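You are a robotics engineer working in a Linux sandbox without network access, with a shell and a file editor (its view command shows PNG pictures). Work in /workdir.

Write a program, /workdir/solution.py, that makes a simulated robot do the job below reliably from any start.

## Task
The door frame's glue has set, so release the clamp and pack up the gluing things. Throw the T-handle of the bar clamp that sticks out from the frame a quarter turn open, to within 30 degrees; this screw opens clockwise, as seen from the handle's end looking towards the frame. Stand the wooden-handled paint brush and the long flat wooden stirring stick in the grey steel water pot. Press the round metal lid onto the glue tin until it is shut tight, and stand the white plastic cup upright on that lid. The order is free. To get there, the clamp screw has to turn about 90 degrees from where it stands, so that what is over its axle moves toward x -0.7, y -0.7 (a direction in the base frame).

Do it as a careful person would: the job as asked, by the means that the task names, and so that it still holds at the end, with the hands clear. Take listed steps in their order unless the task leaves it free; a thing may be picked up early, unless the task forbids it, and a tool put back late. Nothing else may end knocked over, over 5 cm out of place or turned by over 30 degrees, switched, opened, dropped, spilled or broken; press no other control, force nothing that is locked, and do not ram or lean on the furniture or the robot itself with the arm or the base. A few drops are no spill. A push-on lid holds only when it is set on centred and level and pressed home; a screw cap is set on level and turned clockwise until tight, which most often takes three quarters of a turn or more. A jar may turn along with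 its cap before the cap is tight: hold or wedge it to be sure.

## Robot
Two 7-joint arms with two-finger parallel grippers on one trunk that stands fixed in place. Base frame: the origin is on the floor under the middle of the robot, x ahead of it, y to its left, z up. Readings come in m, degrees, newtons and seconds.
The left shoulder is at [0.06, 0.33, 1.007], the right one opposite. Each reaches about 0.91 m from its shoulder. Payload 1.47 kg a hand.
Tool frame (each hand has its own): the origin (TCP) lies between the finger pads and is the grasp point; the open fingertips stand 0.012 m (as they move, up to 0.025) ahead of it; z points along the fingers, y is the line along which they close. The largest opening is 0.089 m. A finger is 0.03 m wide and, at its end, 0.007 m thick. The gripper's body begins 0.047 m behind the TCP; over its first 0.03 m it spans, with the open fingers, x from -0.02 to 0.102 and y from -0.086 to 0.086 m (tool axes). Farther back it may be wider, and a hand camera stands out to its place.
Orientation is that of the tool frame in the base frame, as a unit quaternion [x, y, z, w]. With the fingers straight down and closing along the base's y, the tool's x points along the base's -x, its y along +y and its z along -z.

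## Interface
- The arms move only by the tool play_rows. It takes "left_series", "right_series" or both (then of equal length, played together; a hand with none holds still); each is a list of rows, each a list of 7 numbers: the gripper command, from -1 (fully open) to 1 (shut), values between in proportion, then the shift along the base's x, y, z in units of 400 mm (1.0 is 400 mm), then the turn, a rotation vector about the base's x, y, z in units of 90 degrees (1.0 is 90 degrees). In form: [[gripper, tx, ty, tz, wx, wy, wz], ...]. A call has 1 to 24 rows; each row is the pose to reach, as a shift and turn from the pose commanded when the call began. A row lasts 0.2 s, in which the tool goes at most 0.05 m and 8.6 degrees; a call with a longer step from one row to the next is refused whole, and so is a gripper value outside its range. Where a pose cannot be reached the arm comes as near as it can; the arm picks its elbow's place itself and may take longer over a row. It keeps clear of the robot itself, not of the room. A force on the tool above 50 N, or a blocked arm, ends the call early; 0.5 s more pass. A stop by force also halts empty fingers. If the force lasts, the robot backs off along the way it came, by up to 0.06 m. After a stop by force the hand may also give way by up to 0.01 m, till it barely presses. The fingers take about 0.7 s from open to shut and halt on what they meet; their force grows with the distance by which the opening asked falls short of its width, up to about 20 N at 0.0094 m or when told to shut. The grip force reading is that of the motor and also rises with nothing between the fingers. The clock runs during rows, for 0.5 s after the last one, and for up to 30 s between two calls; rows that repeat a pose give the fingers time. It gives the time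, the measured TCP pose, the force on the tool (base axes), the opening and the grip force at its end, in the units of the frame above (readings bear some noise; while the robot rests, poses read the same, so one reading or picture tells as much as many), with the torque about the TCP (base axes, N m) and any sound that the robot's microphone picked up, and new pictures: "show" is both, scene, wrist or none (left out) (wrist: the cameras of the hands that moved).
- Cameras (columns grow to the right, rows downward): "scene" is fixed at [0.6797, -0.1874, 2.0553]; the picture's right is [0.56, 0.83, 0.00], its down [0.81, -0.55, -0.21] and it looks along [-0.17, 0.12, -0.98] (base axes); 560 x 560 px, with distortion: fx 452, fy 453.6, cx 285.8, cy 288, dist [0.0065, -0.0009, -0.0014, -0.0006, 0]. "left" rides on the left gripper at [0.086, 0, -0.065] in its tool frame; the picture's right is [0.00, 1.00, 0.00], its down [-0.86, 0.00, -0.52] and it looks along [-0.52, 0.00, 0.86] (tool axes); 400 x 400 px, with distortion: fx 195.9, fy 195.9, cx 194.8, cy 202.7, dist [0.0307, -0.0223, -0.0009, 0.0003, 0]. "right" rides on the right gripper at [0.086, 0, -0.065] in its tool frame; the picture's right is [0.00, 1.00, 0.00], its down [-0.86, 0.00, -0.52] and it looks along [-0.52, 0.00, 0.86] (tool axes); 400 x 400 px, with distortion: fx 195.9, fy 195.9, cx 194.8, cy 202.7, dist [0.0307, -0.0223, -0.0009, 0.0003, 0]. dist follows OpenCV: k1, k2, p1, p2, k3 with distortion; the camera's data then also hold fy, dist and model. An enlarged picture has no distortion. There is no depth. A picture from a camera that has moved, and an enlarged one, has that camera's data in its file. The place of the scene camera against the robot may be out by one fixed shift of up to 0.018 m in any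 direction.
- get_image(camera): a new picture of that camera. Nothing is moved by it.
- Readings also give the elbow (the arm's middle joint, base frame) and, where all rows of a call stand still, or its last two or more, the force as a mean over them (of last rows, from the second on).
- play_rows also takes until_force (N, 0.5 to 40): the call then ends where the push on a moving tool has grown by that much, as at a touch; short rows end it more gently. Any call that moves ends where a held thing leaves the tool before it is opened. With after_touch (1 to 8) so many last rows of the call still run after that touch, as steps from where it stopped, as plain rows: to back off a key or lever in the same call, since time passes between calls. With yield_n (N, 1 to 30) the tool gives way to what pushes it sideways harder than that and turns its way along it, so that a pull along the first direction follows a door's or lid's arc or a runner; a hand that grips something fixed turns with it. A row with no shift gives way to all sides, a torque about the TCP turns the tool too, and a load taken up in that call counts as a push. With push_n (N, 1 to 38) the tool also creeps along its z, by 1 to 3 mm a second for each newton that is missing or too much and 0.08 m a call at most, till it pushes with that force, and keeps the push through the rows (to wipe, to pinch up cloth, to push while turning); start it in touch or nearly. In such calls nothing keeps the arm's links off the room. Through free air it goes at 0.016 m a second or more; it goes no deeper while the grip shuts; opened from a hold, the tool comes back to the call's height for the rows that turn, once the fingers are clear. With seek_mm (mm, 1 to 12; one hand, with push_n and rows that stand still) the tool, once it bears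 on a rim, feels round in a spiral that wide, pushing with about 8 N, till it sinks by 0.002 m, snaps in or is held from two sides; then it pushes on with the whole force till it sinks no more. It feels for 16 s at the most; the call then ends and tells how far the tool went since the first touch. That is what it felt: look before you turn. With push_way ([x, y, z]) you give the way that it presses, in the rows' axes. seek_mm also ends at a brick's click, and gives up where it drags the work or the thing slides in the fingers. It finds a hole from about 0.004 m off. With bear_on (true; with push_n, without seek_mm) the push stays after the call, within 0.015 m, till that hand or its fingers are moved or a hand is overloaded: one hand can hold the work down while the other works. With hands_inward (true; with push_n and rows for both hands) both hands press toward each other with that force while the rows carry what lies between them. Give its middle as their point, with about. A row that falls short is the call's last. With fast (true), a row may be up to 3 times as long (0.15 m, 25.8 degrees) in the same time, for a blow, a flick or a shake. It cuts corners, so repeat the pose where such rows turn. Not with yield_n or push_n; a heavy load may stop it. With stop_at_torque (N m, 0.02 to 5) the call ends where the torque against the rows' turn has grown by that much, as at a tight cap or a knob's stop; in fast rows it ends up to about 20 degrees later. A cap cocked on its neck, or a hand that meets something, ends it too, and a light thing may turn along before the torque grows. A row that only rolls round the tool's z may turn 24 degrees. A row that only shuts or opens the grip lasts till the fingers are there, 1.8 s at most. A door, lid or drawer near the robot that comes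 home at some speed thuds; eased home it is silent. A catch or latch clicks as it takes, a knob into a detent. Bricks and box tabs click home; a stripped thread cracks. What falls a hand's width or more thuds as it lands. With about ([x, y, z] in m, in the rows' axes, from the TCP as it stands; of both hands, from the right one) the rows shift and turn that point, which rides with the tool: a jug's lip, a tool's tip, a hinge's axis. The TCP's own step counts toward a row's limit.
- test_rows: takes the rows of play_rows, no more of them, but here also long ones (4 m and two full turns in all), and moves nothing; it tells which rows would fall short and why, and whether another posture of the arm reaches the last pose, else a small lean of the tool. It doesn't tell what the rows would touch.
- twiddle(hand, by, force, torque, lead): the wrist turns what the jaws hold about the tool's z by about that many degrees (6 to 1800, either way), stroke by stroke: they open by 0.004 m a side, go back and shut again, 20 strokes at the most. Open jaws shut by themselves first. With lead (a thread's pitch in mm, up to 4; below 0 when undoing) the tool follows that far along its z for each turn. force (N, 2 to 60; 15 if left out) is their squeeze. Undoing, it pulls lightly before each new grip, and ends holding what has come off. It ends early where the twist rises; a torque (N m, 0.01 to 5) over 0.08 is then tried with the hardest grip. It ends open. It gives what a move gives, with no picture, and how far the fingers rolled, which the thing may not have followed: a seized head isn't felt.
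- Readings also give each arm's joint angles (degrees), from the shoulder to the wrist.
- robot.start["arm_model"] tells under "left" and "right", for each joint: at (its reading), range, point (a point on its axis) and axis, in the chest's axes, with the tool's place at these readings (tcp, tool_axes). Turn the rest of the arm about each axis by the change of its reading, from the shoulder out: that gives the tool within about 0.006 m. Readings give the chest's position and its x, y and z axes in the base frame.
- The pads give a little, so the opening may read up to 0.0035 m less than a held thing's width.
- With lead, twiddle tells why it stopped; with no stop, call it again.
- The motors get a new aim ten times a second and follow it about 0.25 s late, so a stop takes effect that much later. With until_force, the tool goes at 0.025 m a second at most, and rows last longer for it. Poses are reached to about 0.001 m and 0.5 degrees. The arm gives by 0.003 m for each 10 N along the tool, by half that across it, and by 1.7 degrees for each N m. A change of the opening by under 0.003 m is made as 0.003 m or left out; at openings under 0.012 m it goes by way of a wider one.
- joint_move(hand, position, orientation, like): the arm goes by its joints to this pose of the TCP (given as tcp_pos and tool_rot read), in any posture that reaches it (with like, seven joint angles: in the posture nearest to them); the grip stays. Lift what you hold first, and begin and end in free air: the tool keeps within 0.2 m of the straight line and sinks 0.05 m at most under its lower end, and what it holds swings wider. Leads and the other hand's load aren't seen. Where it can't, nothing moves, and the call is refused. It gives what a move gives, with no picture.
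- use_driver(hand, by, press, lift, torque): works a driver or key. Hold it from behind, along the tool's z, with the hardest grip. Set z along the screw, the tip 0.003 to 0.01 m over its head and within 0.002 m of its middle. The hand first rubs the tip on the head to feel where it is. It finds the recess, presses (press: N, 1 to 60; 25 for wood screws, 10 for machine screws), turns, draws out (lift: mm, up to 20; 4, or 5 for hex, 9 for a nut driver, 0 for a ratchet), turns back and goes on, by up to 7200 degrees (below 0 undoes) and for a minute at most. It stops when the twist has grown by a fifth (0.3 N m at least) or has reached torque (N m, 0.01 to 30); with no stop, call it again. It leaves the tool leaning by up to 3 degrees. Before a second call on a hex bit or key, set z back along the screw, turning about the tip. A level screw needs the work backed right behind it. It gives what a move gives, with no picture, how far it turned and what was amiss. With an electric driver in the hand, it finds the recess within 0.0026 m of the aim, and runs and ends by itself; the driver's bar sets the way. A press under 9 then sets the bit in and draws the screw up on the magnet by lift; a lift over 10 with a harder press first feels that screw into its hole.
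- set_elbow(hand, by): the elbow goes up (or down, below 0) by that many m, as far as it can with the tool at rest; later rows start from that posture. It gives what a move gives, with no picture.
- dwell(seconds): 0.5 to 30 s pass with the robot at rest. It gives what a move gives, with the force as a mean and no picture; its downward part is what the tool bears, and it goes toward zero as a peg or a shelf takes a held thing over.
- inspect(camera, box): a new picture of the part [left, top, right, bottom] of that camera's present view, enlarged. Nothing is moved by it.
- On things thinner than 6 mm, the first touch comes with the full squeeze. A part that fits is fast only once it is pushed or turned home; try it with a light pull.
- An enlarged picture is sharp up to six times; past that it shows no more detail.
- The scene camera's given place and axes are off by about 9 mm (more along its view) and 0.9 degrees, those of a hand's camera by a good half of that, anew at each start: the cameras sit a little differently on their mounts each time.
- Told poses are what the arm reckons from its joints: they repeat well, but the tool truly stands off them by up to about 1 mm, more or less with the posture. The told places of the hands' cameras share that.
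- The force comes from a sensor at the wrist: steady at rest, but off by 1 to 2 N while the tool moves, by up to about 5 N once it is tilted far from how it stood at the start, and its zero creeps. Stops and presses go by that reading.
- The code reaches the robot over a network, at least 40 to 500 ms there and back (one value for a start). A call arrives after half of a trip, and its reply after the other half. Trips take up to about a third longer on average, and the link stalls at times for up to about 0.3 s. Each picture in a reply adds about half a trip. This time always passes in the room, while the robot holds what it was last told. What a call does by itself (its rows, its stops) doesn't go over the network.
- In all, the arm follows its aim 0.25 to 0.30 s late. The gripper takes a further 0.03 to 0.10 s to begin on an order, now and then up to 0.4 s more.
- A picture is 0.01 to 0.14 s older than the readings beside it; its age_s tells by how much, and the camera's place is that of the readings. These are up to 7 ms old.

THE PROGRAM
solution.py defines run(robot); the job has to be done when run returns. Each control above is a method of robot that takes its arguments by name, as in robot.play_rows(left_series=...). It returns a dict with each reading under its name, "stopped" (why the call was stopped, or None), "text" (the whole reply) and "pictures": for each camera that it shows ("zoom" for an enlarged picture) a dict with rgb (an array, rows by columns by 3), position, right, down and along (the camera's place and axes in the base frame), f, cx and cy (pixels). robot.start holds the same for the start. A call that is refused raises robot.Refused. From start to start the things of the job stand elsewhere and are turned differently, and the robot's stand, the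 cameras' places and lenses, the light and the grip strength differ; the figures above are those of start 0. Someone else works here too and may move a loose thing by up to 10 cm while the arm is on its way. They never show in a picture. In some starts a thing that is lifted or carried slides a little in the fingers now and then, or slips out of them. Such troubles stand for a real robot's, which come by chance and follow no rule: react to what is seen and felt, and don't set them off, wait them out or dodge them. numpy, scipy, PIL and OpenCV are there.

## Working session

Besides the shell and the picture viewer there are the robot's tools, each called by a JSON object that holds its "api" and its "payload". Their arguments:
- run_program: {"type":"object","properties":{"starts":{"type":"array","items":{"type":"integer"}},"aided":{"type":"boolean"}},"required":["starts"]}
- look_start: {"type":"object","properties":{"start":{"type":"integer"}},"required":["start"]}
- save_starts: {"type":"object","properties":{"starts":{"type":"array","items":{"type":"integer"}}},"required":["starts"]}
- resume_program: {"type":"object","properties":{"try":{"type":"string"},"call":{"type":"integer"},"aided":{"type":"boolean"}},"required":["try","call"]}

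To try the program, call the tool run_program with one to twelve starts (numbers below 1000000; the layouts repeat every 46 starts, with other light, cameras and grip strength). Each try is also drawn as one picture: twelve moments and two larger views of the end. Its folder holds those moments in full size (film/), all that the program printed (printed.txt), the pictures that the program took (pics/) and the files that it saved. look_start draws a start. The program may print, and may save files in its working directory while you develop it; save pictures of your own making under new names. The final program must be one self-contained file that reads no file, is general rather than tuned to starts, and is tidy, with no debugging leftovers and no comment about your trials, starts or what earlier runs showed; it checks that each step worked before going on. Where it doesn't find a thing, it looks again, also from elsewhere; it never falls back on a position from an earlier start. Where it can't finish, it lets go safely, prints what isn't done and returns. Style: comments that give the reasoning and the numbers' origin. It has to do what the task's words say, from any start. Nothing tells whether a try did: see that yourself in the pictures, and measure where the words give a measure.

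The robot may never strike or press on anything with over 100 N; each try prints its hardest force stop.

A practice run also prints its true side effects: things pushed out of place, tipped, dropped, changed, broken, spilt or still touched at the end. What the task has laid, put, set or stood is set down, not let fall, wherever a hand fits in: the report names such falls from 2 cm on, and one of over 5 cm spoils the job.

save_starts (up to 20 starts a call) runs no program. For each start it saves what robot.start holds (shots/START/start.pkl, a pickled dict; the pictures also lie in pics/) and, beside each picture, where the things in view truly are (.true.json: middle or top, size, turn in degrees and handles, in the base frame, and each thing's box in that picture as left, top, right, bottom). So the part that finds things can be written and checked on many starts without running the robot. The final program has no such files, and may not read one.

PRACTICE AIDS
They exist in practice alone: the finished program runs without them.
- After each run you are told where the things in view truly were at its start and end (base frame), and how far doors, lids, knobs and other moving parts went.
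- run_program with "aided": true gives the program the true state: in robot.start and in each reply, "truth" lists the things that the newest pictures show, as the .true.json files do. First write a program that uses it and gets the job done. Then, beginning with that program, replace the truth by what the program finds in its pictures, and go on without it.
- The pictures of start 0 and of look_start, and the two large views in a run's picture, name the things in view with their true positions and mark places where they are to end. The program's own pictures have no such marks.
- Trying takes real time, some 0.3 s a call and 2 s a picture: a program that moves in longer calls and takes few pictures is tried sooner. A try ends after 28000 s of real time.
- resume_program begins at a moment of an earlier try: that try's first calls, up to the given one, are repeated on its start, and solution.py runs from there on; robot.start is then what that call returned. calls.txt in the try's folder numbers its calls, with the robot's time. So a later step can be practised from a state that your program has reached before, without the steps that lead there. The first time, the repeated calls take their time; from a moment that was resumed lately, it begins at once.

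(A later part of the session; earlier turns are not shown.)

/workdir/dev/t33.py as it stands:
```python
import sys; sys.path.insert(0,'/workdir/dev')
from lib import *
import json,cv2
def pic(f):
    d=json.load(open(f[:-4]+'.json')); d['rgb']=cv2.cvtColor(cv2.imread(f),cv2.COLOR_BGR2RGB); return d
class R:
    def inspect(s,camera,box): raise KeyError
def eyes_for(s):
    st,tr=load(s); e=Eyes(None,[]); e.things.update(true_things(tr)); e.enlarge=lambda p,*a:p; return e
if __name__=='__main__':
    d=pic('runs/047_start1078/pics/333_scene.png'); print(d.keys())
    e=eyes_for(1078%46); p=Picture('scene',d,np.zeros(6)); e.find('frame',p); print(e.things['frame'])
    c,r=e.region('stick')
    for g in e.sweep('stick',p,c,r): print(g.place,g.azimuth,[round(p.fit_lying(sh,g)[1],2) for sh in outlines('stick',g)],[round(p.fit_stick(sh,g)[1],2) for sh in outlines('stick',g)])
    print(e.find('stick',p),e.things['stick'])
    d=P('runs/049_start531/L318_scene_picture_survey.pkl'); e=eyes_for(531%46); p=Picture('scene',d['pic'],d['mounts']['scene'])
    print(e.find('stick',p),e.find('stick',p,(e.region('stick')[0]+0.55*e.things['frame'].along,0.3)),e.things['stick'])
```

```bash
cd /workdir; sed -n 1,520p src/e_job.py
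```

```text
# ------------------------------------------------------------------------------------ the job

PARK = np.array([-110.0, -35.0, 0.0, 115.0, 0.0, 100.0, 0.0])    # folded high, out to its own side
AZIMUTHS = range(0, 360, 20)
# What is looked at, how the hand is turned from pointing straight out, and from how far.
CALIBRATION_VIEWS = (("pot", 90, 0.22), ("tin", -90, 0.22), ("cup", 0, 0.24), ("tin", 90, 0.3), ("lid", 0, 0.3))
DRAG_OPENING = 0.02     # two fingertips side by side keep what they drag from spinning
OVERHANG = 0.030        # of the lid over the frame's edge: a good bite, its middle still 25 mm in
AWKWARD, HOPELESS = 4.5, 9.0    # costs of a grasp: a gap of millimetres and a joint near its limit; no way
CUP_GRIP = 0.071        # 5 mm under the rim's width: the thin cup gives and is held with about 8 N
CUP_HOLD = 0.006        # it is held this far under its rim
FROM_BASE = 120.0       # a hand tilted so far from the cup's axis only gets at its middle, 5 mm narrower
TRIES = 12              # for each step; a thing may slip out of the fingers several times running


@dataclass
class Rod:
    """The brush or the stick.  Its own frame: x toward the end that goes down, z out of its face."""
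    half_length: float
    half_width: float
    thickness: float
    grips: tuple        # where it may be held to go into the pot: how far along x, and its width there
    balanced: tuple     # the same where it may be held from either side, to be laid down elsewhere
    thinnest: float     # the least opening at which the fingers can be holding it
    either_end: bool    # whether it may stand on either end

    def lying(self, thing):
        """Its own frame when it lies flat."""
        return shifted(thing.pose, -self.thickness / 2 * UP)

    def line(self, thing):
        """Points on the bench under its middle line."""
        return at_height(thing.place, BENCH) + np.outer(np.linspace(-1, 1, 13), self.half_length * thing.along)


# Taken by its handle from the bristles' side, the brush would swing out of the fingers by its own
# weight.  So to be turned round it is held by its ferrule.
RODS = {"brush": Rod(0.111, 0.026, 0.017, ((-0.06, 0.028), (-0.045, 0.024)), ((0.033, 0.051),), 0.015, False),
        "stick": Rod(0.151, 0.0105, 0.008, ((-0.07, 0.02), (-0.035, 0.02), (-0.105, 0.02), (0.0, 0.02)),
                     (), 0.005, True)}
STEPS = {"handle": "open the clamp", "lid": "press the lid onto the tin", "cup": "stand the cup on the lid",
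         "brush": "stand the brush in the pot", "stick": "stand the stick in the pot"}


def fingertips_at(point, azimuth, tilt, opening):
    """The tool's pose at which the fingertips just touch a level face at this point."""
    tool = hand_pose(point, azimuth, tilt)
    corner = (FINGER_HALF - 0.001) * abs(np.sin(np.radians(tilt)))      # the tips' edges are bevelled
    return shifted(backed(tool, tip_ahead(opening)), corner * UP)


def cup_grasp(cup, azimuth, tilt, roll):
    """The tool's pose to hold the cup however it lies, from the angles that the hand would have if it stood.

    The hand stops 8 mm short of the axis, so that the lower finger clears the bench when it is rolled.
    """
    tipped = {"": 0.0, "fallen": 90.0 - CUP_SLOPE, "upturned": 180.0}[cup.state]
    middle = cup.place - (cup.state != "fallen") * CUP_HEIGHT / 2 * UP
    own = pose(middle, turn(cup.azimuth * UP) @ turn([0, tipped, 0]))
    return backed(own @ hand_pose((tilt < FROM_BASE) * (CUP_HEIGHT / 2 - CUP_HOLD) * UP, azimuth, tilt, roll), 0.008)


def ground(thing):
    """The solids that the fingers may touch beside a rod, which lies on the bench or has fallen onto the frame."""
    return ("stile", "rail") if thing.place[2] > FRAME else ("bench",)


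def opening_for(styles):
    """How wide the fingers come down around a rod for any of these grasps: 11 mm clear on each side."""
    return max(width for _, _, width, _ in styles) + 0.022


def rod_grasp(rod, thing, end, grip, width, pitch):
    """The tool's pose to take a lying rod at, and the rod's own frame.

    The fingers point toward one end (1 or -1) by pitch, and the camera is on that end's side.  If
    that end goes down, the hand is above its grip once the rod is upright, and keeps the foot in view.
    """
    azimuth = thing.azimuth + 180.0 * (end < 0)
    frame = rod.lying(replace(thing, azimuth=azimuth) if rod.either_end else thing)
    # Tilted, the fingers cover the rod best about 9 mm behind the middle of their tips.
    point = thing.place - rod.thickness * UP + grip * frame[:3, 0] + 0.009 * min(pitch / 30, 1) * flat(azimuth)
    return fingertips_at(point, azimuth, pitch, width), frame


def ways_to_roll(tool, stick):
    """Ways to roll a hand that holds the stick standing on its edge, and then to draw it away.

    From 21 degrees on the stick sinks onto its face.  A mere nudge would slide it along upright.
    """
    thickness, ways = THICKNESS["stick"], []
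    pivot = at_height(backed(tool, -tip_ahead(thickness))[:3, 3], stick.place[2] - thickness)
    for angle in (40, -40, 30, -30):
        # Opened to 20 mm, the lower finger's back is 17 mm from the middle and has to clear the bench.
        rise, axes = 0.017 * abs(np.sin(np.radians(angle))) * UP, turn(angle * stick.along)
        rolled = pose(pivot + rise - axes @ pivot, axes) @ tool
        ways.append(Way([tool, shifted(tool, rise), rolled, backed(rolled, 0.04)], 40 / abs(angle)))
    return ways


def rod_balls(rod, held):
    """Balls that cover a rod, in the tool frame; held is the rod's pose in that frame."""
    radius = max(rod.thickness / 2, 0.008)
    side = max(rod.half_width - radius, 0.0)
    points = np.unique([[x, y * side * (x > 0), 0.0] for y in (-1, 1)
                        for x in np.linspace(radius - rod.half_length, rod.half_length - radius, 9)], axis=0)
    return np.column_stack([apply(held, points), np.full(len(points), radius)])


class Job:
    """The steps of the job, and what is known of the room and of how far the work has got."""

    def __init__(self, robot):
        self.arms = [Arm(robot, "right"), Arm(robot, "left")]
        self.eyes = Eyes(robot, self.arms)
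        self.things = self.eyes.things
        self.clutter, self.hidden_clutter = [], []      # as the scene camera sees it, and where that is blind
        self.done, self.unseen = set(), set()
        self.scene = None           # the last survey's picture
        self.before = {}            # for each rod that has left its place, the picture from before that
        self.begun, self.failed = [], []        # first poses of the ways begun in this step, and of failed ones
        self.pot_side = None        # azimuth from the pot to the hand that stood the first rod in it
        # A refused picture or a fit that breaks down is mended like any trouble, by a new look.
        self.mishaps = Trouble, robot.Refused, ValueError

    # -------------------------------------------------------------------- the room and planning

    def thing_solid(self, name):
        """The room that a thing takes up, as it lies or as its step has left it."""
        thing, done = self.things[name], name in self.done
        if name == "handle":        # while it is unsure how the bar stands, both ways count
            return Solid(thing.place, AXLE + 0.012 + BAR_HALF, 0.012, thing.azimuth, (0.01, BAR_HALF * (not done)))
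        if name in RODS and done:       # it leans somewhere over the pot
            return Solid(self.things["pot"].place - 0.02 * thing.along, POT_FLOOR + 2 * RODS[name].half_length, 0.035,
                         thing.azimuth, (0.02, 0.0) if name == "brush" else (0.09, 0.06))
        if name in RODS:
            halves = RODS[name].half_length, RODS[name].half_width
            return Solid(thing.place, thing.place[2], 0.0, thing.azimuth, halves)
        if thing.state == "fallen":     # the cup, which is as long as it is wide; its rim is 43 mm over its middle
            return Solid(thing.place, thing.place[2] + 0.043, 0.0, thing.azimuth, (CUP_RADIUS, CUP_RADIUS))
        radius = {"tin": TIN_RADIUS, "lid": LID_RADIUS, "cup": CUP_RADIUS, "pot": POT_RADIUS}[name]
        return Solid(thing.place, thing.place[2], radius)

    def solids(self, arm, without=()):
        """What this arm has to keep clear of, while the other one is parked."""
        other = self.arms[1 - self.arms.index(arm)]
        solids = {"plate": Solid(np.array([0.01, 0.0]), 0.745, halves=(0.14, 0.42)),
                  "mast": Solid(np.array([-0.05, 0.0]), 2.0, 0.05),
                  "other arm": Solid(other.chain.shoulder, 1.4, 0.16)}
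        if other.parked:
            solids["other hand"] = Solid((other.chain.shoulder + other.place) / 2, 1.5, 0.25)
        if "frame" not in self.things:      # nothing seen yet: stay over all that a bench may hold
            return {**solids, "bench": Solid(np.zeros(2), 1.0, halves=(2.0, 2.0))}
        solids.update(bench_solids(self.things["frame"]))
        solids.update({f"clutter {count}": solid for count, solid in enumerate(self.clutter + self.hidden_clutter)})
        solids.update({name: self.thing_solid(name) for name in self.things if name != "frame"})
        return {name: solid for name, solid in solids.items() if name not in without}

    def park(self, arm):
        """Fold the arm out of the other one's way and out of the scene camera's view of the things."""
        if not arm.parked:
            arm.travel(PARK, self.solids(arm))
            arm.parked = True

    def rate(self, ways, opening, touched=(), without=(), arm=None):
        """The ways that can be gone, best first.  Calling in the other arm costs a little."""
        rated = []
        for each in ([arm] if arm else self.arms) if ways else ():
            extra = 0.0 if each is self.arms[0] else 1.5
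            rated += [replace(way, cost=way.cost + extra)
                      for way in rate_ways(each, ways, self.solids(each, without), opening, touched)]
        return sorted(rated, key=lambda way: way.cost)

    def begin(self, ways, opening, touched=(), without=(), arm=None):
        """Take an arm to the first pose of the best way that the robot agrees to, and return it."""
        def cost(way):      # to come again from within 0.1 m and about 25 degrees of a failure costs more
            return way.cost + sum(np.abs((way.poses[0] - each) * [1, 1, 1, 4]).max() < 0.4 for each in self.failed)

        refusal = "no way within reach"
        for way in sorted(self.rate(ways, opening, touched, without, arm), key=cost)[:6]:
            arm = way.arm
            self.park(self.arms[1 - self.arms.index(arm)])
            if opening != arm.opening:
                arm.grip(opening)
            try:
                arm.travel(way.posture, self.solids(arm, without if arm.taken else ()), way.poses[0])
            except NoRoute as trouble:
                refusal = str(trouble)
                continue
            if arm.can_go(way.poses[1:]):
                self.begun.append(way.poses[0])
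                return way
        raise NoRoute(refusal)

    def approach(self, name, make_way, choices, opening, touched=(), without=(), arm=None):
        """Bring a hand to a way's second pose, close by a thing that two looks in a row show at rest.

        make_way(thing, *choice) lays a way out.  It is laid out again after each look; if the
        thing is no longer about where the plan had it, the planning begins again.
        """
        choices = list(choices)
        for _ in range(4):
            planned = self.things[name]
            ways = [replace(make_way(planned, *choice), note=choice) for choice in choices]
            way = self.begin(ways, opening, touched, without, arm)
            for looks in range(5):
                last, thing = self.things[name], self.eyes.look(way.arm, name)
                if apart(thing.place, planned.place) > 0.02 or abs(wrap(thing.azimuth - planned.azimuth)) > 8:
                    break
                way = replace(way, poses=make_way(thing, *way.note).poses)
                way.arm.move(way.poses[1])
                if looks and apart(thing.place, last.place) < 0.004:
                    return way
            way.arm.move(way.poses[0])
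        raise Trouble(f"the {name} does not stay in one place")

    # ------------------------------------------------------------------------------ looking round

    def view(self, target, azimuths=AZIMUTHS, distance=0.28):
        """A picture from a hand's camera over the target, as steep as can be; None if out of reach."""
        arm, target, ways = self.arms[0], at_height(target, TIN_TOP), []
        for azimuth, lean in product(azimuths, (-30, -15, 0, 15, 30)):
            sight = hand_pose(target, azimuth, lean)[:3, 2]
            axes = hand_pose(target, azimuth, lean + CAMERA_LEAN)[:3, :3]
            ways.append(Way([pose(target - distance * sight - axes @ CAMERA_PLACE, axes)], (lean / 20) ** 2))
        try:
            self.begin(ways, FULL_OPEN, arm=arm)
        except NoRoute:
            return None
        return self.eyes.picture(arm)

    def locate(self, name, scene):
        """Find a thing in the scene picture, or else with a hand's camera from several places."""
        def seen_in(picture):
            on_tin = name in self.things and name != "tin" and self.things[name].place[2] > TIN_TOP
            return picture and (on_tin and self.eyes.follow(name, picture) or self.eyes.find(name, picture))

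        centre, reach = self.eyes.region(name)
        targets = [self.things[name].place] if name in self.things else []
        targets += [centre] + [centre + 0.45 * reach * flat(azimuth) for azimuth in (0, 90, 180, 270)]
        if seen_in(scene):
            return True
        if name == "stick":     # if it has slipped out of the fingers, it may have sprung over the frame's rail
            frame = self.things["frame"]
            if self.eyes.find(name, scene, (centre + 0.55 * frame.along, 0.3)):
                return True
        if any(seen_in(self.view(target)) for target in targets):
            return True
        self.unseen.add(name)
        return False

    def survey(self):
        """With the arms out of the way, see where everything is and whether what was done still holds."""
        for arm in self.arms:
            self.park(arm)
        scene, things = self.eyes.picture(), self.things
        self.scene, self.unseen = scene, set()
        for name in ("frame", "handle"):
            if name not in things and not self.locate(name, scene) and name == "frame":
                raise Trouble("the door frame is not to be seen")
        # What stands on top hides what is under it, and has gone along if the tin was moved.
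        for name, under in (("cup", ("lid", "tin")), ("lid", ("tin",)), ("tin", ())):
            # A cup that is not yet seen to stand right tells nothing of that: it may be set down amiss.
            last = things.get(name) if name == "lid" or name in self.done else None
            if self.locate(name, scene) and under and things[name].place[2] > TIN_TOP:
                if last and last.place[2] > TIN_TOP and apart(things[name].place, last.place) > 0.02:
                    for each in under:
                        things[each] = Thing(things[each].place + at_height(things[name].place - last.place, 0.0))
                break
            if name not in self.unseen:
                self.done.discard(name)
        if self.done & set(RODS):       # they hide part of its rim, so it may go unnoticed where it was
            self.eyes.find("pot", scene)
        else:
            self.locate("pot", scene)
        for name in RODS:
            stands = name in self.before and "pot" in things and self.eyes.stands(name, self.before[name], scene)
            if stands and name in self.done:
                lies = self.eyes.toppled(name, self.before[name], scene)
            else:
                lies = self.locate(name, scene)
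            if lies:
                self.done.discard(name)
            elif stands:        # it may also have slipped out of the fingers into the pot
                self.done.add(name)
                self.unseen.discard(name)
            if name not in self.done:       # else the other rod, once in the pot, could pass for it
                self.before.pop(name, None)
        self.clutter = self.clutter_in(scene)

    def clutter_in(self, picture):
        frame = bench_solids(self.things["frame"])
        known = [self.thing_solid(name) for name in self.things if name != "frame"]
        return self.eyes.clutter(picture, known + [frame["stile"], frame["rail"]])

    def calibrate(self):
        """Look at the round things from several sides and heights, to learn how the cameras really sit.

        These views also show the clutter that lies where the scene camera is blind.
        """
        arm, views = self.arms[0], []
        names = [name for name in ("lid", "tin", "cup", "pot") if name in self.things]
        for name, side, distance in CALIBRATION_VIEWS:
            if name in names:
                target = self.things[name].place
                azimuths = bearing(target - arm.chain.shoulder) + side + np.array([0, -20, 20])
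                picture = self.view(target, azimuths, distance)
                if picture:
                    views.append(picture)
                    for each in names:
                        self.eyes.follow(each, picture, 0.06)
        self.eyes.calibrate()
        # The last view shows the frame's corner from close by, where the lid will be slid over its edge.
        close = self.eyes.follow("frame", self.eyes.picture(arm), 0.06)
        self.park(arm)
        for name in ("handle",) if close else ("frame", "handle"):
            self.eyes.find(name, self.eyes.picture())
        self.survey()
        for picture in views:
            picture.set_right(self.eyes.mounts[arm.side])
            self.hidden_clutter += [solid for solid in self.clutter_in(picture)
                                    if np.isnan(self.scene.tones_at(solid.centre[None, None])).any()]

    # ---------------------------------------------------------------------- touching and holding

    def land(self, arm, goal, slack, force=2.0):
        """Lower the hand till it touches, which should be at the goal; returns how much higher it was."""
        if arm.place[2] > goal[2, 3] + slack + 0.006:
            arm.move(shifted(goal, (slack + 0.004) * UP), step=0.02)
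        if not arm.feel(shifted(goal, -slack * UP), force):
            raise Trouble("the hand met nothing where it should have touched")
        high = arm.place[2] - goal[2, 3]
        if high > slack:
            raise Trouble("the hand touched something too early")
        return high

    def lift(self, arm, height, opening):
        """Lift what has been gripped, noting how to put it back should the rest go wrong."""
        arm.taken = way = Way([shifted(arm.pose, height * UP), arm.pose], note=opening, posture=arm.posture)
        arm.move(way.poses[0], step=0.01)
        way.posture = arm.posture
        if not arm.holds():
            raise Trouble("it slipped out of the fingers")

    def rise(self, arm, name):
        """Raise a lifted thing straight up, unless the arm is too stretched for that or a tall thing is close by."""
        exits = [Way([arm.pose, shifted(arm.pose, 0.07 * UP + aside)], 10 * np.linalg.norm(aside), arm.load)
                 for aside in [np.zeros(3)] + [0.03 * flat(azimuth) for azimuth in range(0, 360, 45)]]
        exits = rate_ways(arm, exits, self.solids(arm, (name,)), arm.width, posture=arm.posture) or exits
        arm.move(exits[0].poses[1], step=0.02)

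    def drag(self, name, strokes, azimuths):
        """Slide a flat thing along with the fingertips, by the cheapest stroke that can be made.

        strokes(thing) lists them: where to touch down, the shift, how much deeper than the first
        touch to go, and the cost.  The hand's azimuths count from the thing's own.
        """
        def make_way(thing, number, azimuth, tilt):
            (point, shift, depth, cost), azimuth = strokes(thing)[number], thing.azimuth + azimuth
            if depth > 0 and tilt:      # tilted fingers press with the corners on the hand's side
                point = point + 0.013 * np.cos(np.radians(tilt)) * flat(azimuth)
            start = fingertips_at(point, azimuth, tilt, DRAG_OPENING)
            lifted = shifted(start, shift + 0.035 * UP)
            return Way([shifted(backed(start, 0.09), 0.02 * UP), shifted(start, 0.035 * UP), start,
                        shifted(start, shift), lifted, backed(lifted, 0.07)], cost + (tilt / 30) ** 2)

        choices = product(range(len(strokes(self.things[name]))), azimuths, (0, 15, 30, 45, 55))
        way = self.approach(name, make_way, choices, DRAG_OPENING,
                            (name, "bench") + ("stile", "rail", "tin") * (name == "lid"))
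        arm, thing = way.arm, self.things[name]
        _, shift, depth, _ = strokes(thing)[way.note[0]]
        start = shifted(way.poses[2], (self.land(arm, way.poses[2], 0.005) - depth) * UP)
        arm.push(start, shifted(start, shift), step=0.006)
        arm.move(*way.poses[4:])
        top = BENCH + THICKNESS[name] if thing.state else thing.place[2]
        self.things[name] = Thing(at_height(thing.place + shift, top), thing.azimuth)
        self.eyes.look(arm, name)

    # -------------------------------------------------------------------------------- the clamp

    def open_clamp(self):
        """Push one end of the T-handle down and round with the shut fingers; about 2 N turn it.

        The handle's azimuth points along the screw to the frame.  Seen that way the screw opens
        clockwise, so the end on the right has to go down.  The hand leans to that side, the more so
        the farther the bar has turned, which keeps it clear of the end that rises.
        """
        def on_bar(handle, angle, lean, aside, roll, gap=0.0):
            tilt = lean + (50.0 - lean) * angle / 90.0
            spoke = turn(angle * handle.along) @ -handle.across
            face = np.cross(spoke, handle.along)
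            corner = 0.007 * abs(np.sin(np.radians(tilt - angle)))      # a fingertip is 7 mm thick
            point = handle.place + 0.062 * spoke + (BAR_RADIUS + corner + gap) * face
            tool = hand_pose(point, handle.azimuth + 90, tilt, roll) @ pose(np.zeros(3), turn([0, aside, 0]))
            return backed(tool, tip_ahead(0.0))

        def make_way(handle, *style):
            arc = [on_bar(handle, angle, *style) for angle in (0, 30, 60, 90)]
            away = shifted(arc[-1], -0.03 * handle.across)
            return Way([on_bar(handle, 0, *style, 0.13), on_bar(handle, 0, *style, 0.06), *arc,
                        away, shifted(away, 0.17 * UP)], abs(style[1]) / 25)

        styles = product((10, 30), (0, -15, 15, -30, 30), (90, -90))
        way = self.begin([replace(make_way(self.things["handle"], *style), note=style) for style in styles],
                         0.0, without=("handle",))
        arm = way.arm
        for pushes in range(4):
            angle = self.eyes.bar_angle(arm)
            handle = self.things["handle"]
            if abs(angle - 90) < 20:        # the angle is seen to within 10 degrees, and 30 are allowed
                return
            if not -25 < angle < 90 or pushes == 3:
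                break
            # The bar may be a little higher than it looks, and the fingers have to start above it.
            angle -= 10
            arm.move(on_bar(handle, angle, *way.note, 0.03))
            arm.push(*(on_bar(handle, each, *way.note) for each in np.linspace(angle, 91, 10)))
            arm.move(*make_way(handle, *way.note).poses[-2:])
        raise Trouble(f"the clamp's handle stands at {angle:.0f} degrees")

    # ---------------------------------------------------------------------------------- the lid

    def overhang(self, lid):
        """How far the lid lies out over the edge of the frame, or of the bench if it is down there."""
        frame = self.things["frame"]
        edge = 0.0 if lid.place[2] > FRAME else BENCH_MARGIN
        return (lid.place - frame.place) @ frame.across + LID_RADIUS - edge

    def slide_lid_out(self):
        """The lid is too wide for the jaws and too flat to lift: slide it out over the frame's edge."""
        frame = self.things["frame"]

        def strokes(lid):
            along = (lid.place - frame.place) @ frame.along
            wanted = np.clip(along, 0.05, 0.085) if lid.place[2] > FRAME else min(along, -0.09)
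            shift = (OVERHANG - self.overhang(lid)) * frame.across + (wanted - along) * frame.along
            # Pressed a little behind its middle it cannot tip over the edge; it creeps back by 8 %.
            return [(lid.place - 0.008 * frame.across, 1.08 * shift, 0.0012, 0.0)]

        for _ in range(4):
            if abs(self.overhang(self.things["lid"]) - OVERHANG) < 0.006:
                return
            self.drag("lid", strokes, AZIMUTHS)
        raise Trouble("the lid does not slide to the edge")

    def carry_lid(self):
        """Pinch the overhanging part with level fingers and lay the lid on the tin's rim."""
        frame, lid, tin = (self.things[name] for name in ("frame", "lid", "tin"))
        inside = LID_RADIUS - self.overhang(lid)     # from the lid's middle to the edge under it
        ways = []
        for skew, roll, swing in product((0, -10, 10, -20, 20, -30, 30), (90, -90), range(-120, 121, 20)):
            azimuth = frame.azimuth - 90 + skew
            # The lower finger stops 3 mm short of the frame's side, and later 4 mm outside the tin.
            reach = (inside + 0.003 + FINGER_HALF * abs(np.sin(np.radians(skew)))) / np.cos(np.radians(skew))
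            pinch = hand_pose(lid.place - LID_THICK / 2 * UP, azimuth, 90, roll)
            pinch = backed(pinch, reach + tip_ahead(0.024))
            laid = hand_pose(tin.place + LID_THICK / 2 * UP, azimuth + swing, 90, roll)
            laid = backed(laid, TIN_RADIUS + 0.004 + tip_ahead(0.018))
            over = shifted(laid, 0.03 * UP)
            ways.append(Way([shifted(backed(pinch, 0.05), 0.11 * UP), backed(pinch, 0.05), pinch,
                             shifted(pinch, (over[2, 3] - pinch[2, 3]) * UP), over, laid, backed(laid, 0.045),
                             shifted(backed(laid, 0.045), 0.08 * UP)],
                            (skew / 20) ** 2 + abs(swing) / 90, note=reach))
        way = self.begin(ways, 0.024, touched=("stile", "bench", "tin"), without=("lid",))
        arm, pinch, laid = way.arm, way.poses[2], way.poses[5]
        if self.eyes.moved("lid") or self.eyes.moved("tin"):
            raise Trouble("the lid or the tin has been moved")
        arm.move(way.poses[1], backed(pinch, 0.035))
        if arm.feel(pinch, 3.0):
            if apart(arm.place, pinch[:3, 3]) > 0.006:
                raise Trouble("the fingers ran into something beside the lid")
            arm.move(backed(arm.pose, 0.002))
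        arm.grip(0.0)
        if not 0.004 < arm.width < 0.012:
            raise Trouble("the fingers missed the lid")
        self.lift(arm, 0.015, 0.024)
        arm.move(*way.poses[3:5], step=0.025)
        self.land(arm, laid, 0.008, 1.5)
        arm.taken = None
        arm.grip(0.018)
        middle = backed(arm.pose, -way.note - tip_ahead(0.024))[:3, 3]
        self.things["lid"] = Thing(at_height(middle, TIN_TOP + LID_THICK))
        arm.move(backed(arm.pose, 0.045), step=0.01)
        arm.move(way.poses[7])

    def seat_lid(self):
        """Slide the lid over the rim till its plug drops into the opening, which centres it."""
        tin = self.things["tin"]

        def strokes(lid):
            # Pressed behind its middle it stays level.  Once it has dropped in, the fingers slip on.
            toward = unit(at_height(tin.place - lid.place, 0.0))
            return [(lid.place - 0.01 * toward, (1.08 * apart(tin.place, lid.place) + 0.003) * toward, 0.0015, 0.0)]

        for _ in range(4):
            if apart(self.things["lid"].place, tin.place) < 0.004:      # the two are seen to within 2 mm each
                return
            self.drag("lid", strokes, AZIMUTHS)

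    def snapped(self):
        """Whether the lid was heard to snap home.  An easy one does so at the first touch."""
        return any(arm.snapped for arm in self.arms)

    def bear_down(self, arm, rest):
        """Press harder and harder from the force at rest, till the lid snaps home."""
        for _ in range(30):
            push = arm.force - rest
            if self.snapped() or push[2] > 44.0:        # a push fit takes 45 N at the most
                return
            # The arm gives 0.3 mm a newton: a step adds 8 N at the most, and 3 N near the robot's limit of 50.
            step = 0.0025 if push[2] < 38.0 else 0.001
            # It also gives sideways as it presses; going with that force keeps the tin from tipping.
            arm.push(shifted(arm.aim, 0.0003 * at_height(push, 0.0) - step * UP))

    def press_lid(self):
        """Press the middle of the lid till it snaps home; tells whether it is shut.

        If it does not snap it may be cocked, with one side of its plug on the rim.  It is then
```

```bash
cd /workdir; cat dev/t47.py; cat /tmp/ed.py
```

```text
import sys; sys.path.insert(0,'/workdir/dev')
from t33 import *
import glob,re,pickle,os
from multiprocessing import Pool
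def one(d):
    s=int(re.search(r'start(\d+)',d).group(1)); fs=sorted(glob.glob(d+'pics/*_scene.png'))
    if len(fs)<2 or not os.path.exists(d+'calls.txt') or int(os.path.basename(fs[1])[:3])>14: return None
    p=Picture('scene',pic(fs[1]),np.zeros(6)); e=eyes_for(s%46); T=e.things['frame']; c,r=e.region('frame'); sh=SHAPES['frame']; out=[]
    for g in p.search(sh,c,r,np.arange(0,360,2),5):
        th,sc=p.fit_lying(sh,g); e.things['frame']=th; hc,hr=e.region('handle')
        hs=max([p.fit_lying(SHAPES['handle'],h)[1] for h in p.search(SHAPES['handle'],hc,hr,th.azimuth-90+np.array([-2,0,2]),3)] or [0])
        out.append((bool(apart(th.place,T.place)<0.07 and abs(wrap(th.azimuth-T.azimuth))<5),round(float(sc),2),round(float(hs),2),bool(np.isfinite(p.tones_at(th.place[None,None])).all()),th.place[:2].round(2).tolist(),round(float(th.azimuth))))
    return d,out
if __name__=='__main__':
    D=[d for d in sorted(glob.glob('runs/*/')) if int(d[5:8])>=19]
    with Pool(2) as p: R=[r for r in p.map(one,D) if r]
    pickle.dump(R,open('/tmp/fr.pkl','wb')); print(len(R))
import re
def sub(f,a,b):
    p='/workdir/src/'+f; s=open(p).read(); assert s.count(a)==1,(f,a,s.count(a)); open(p,'w').write(s.replace(a,b))
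```

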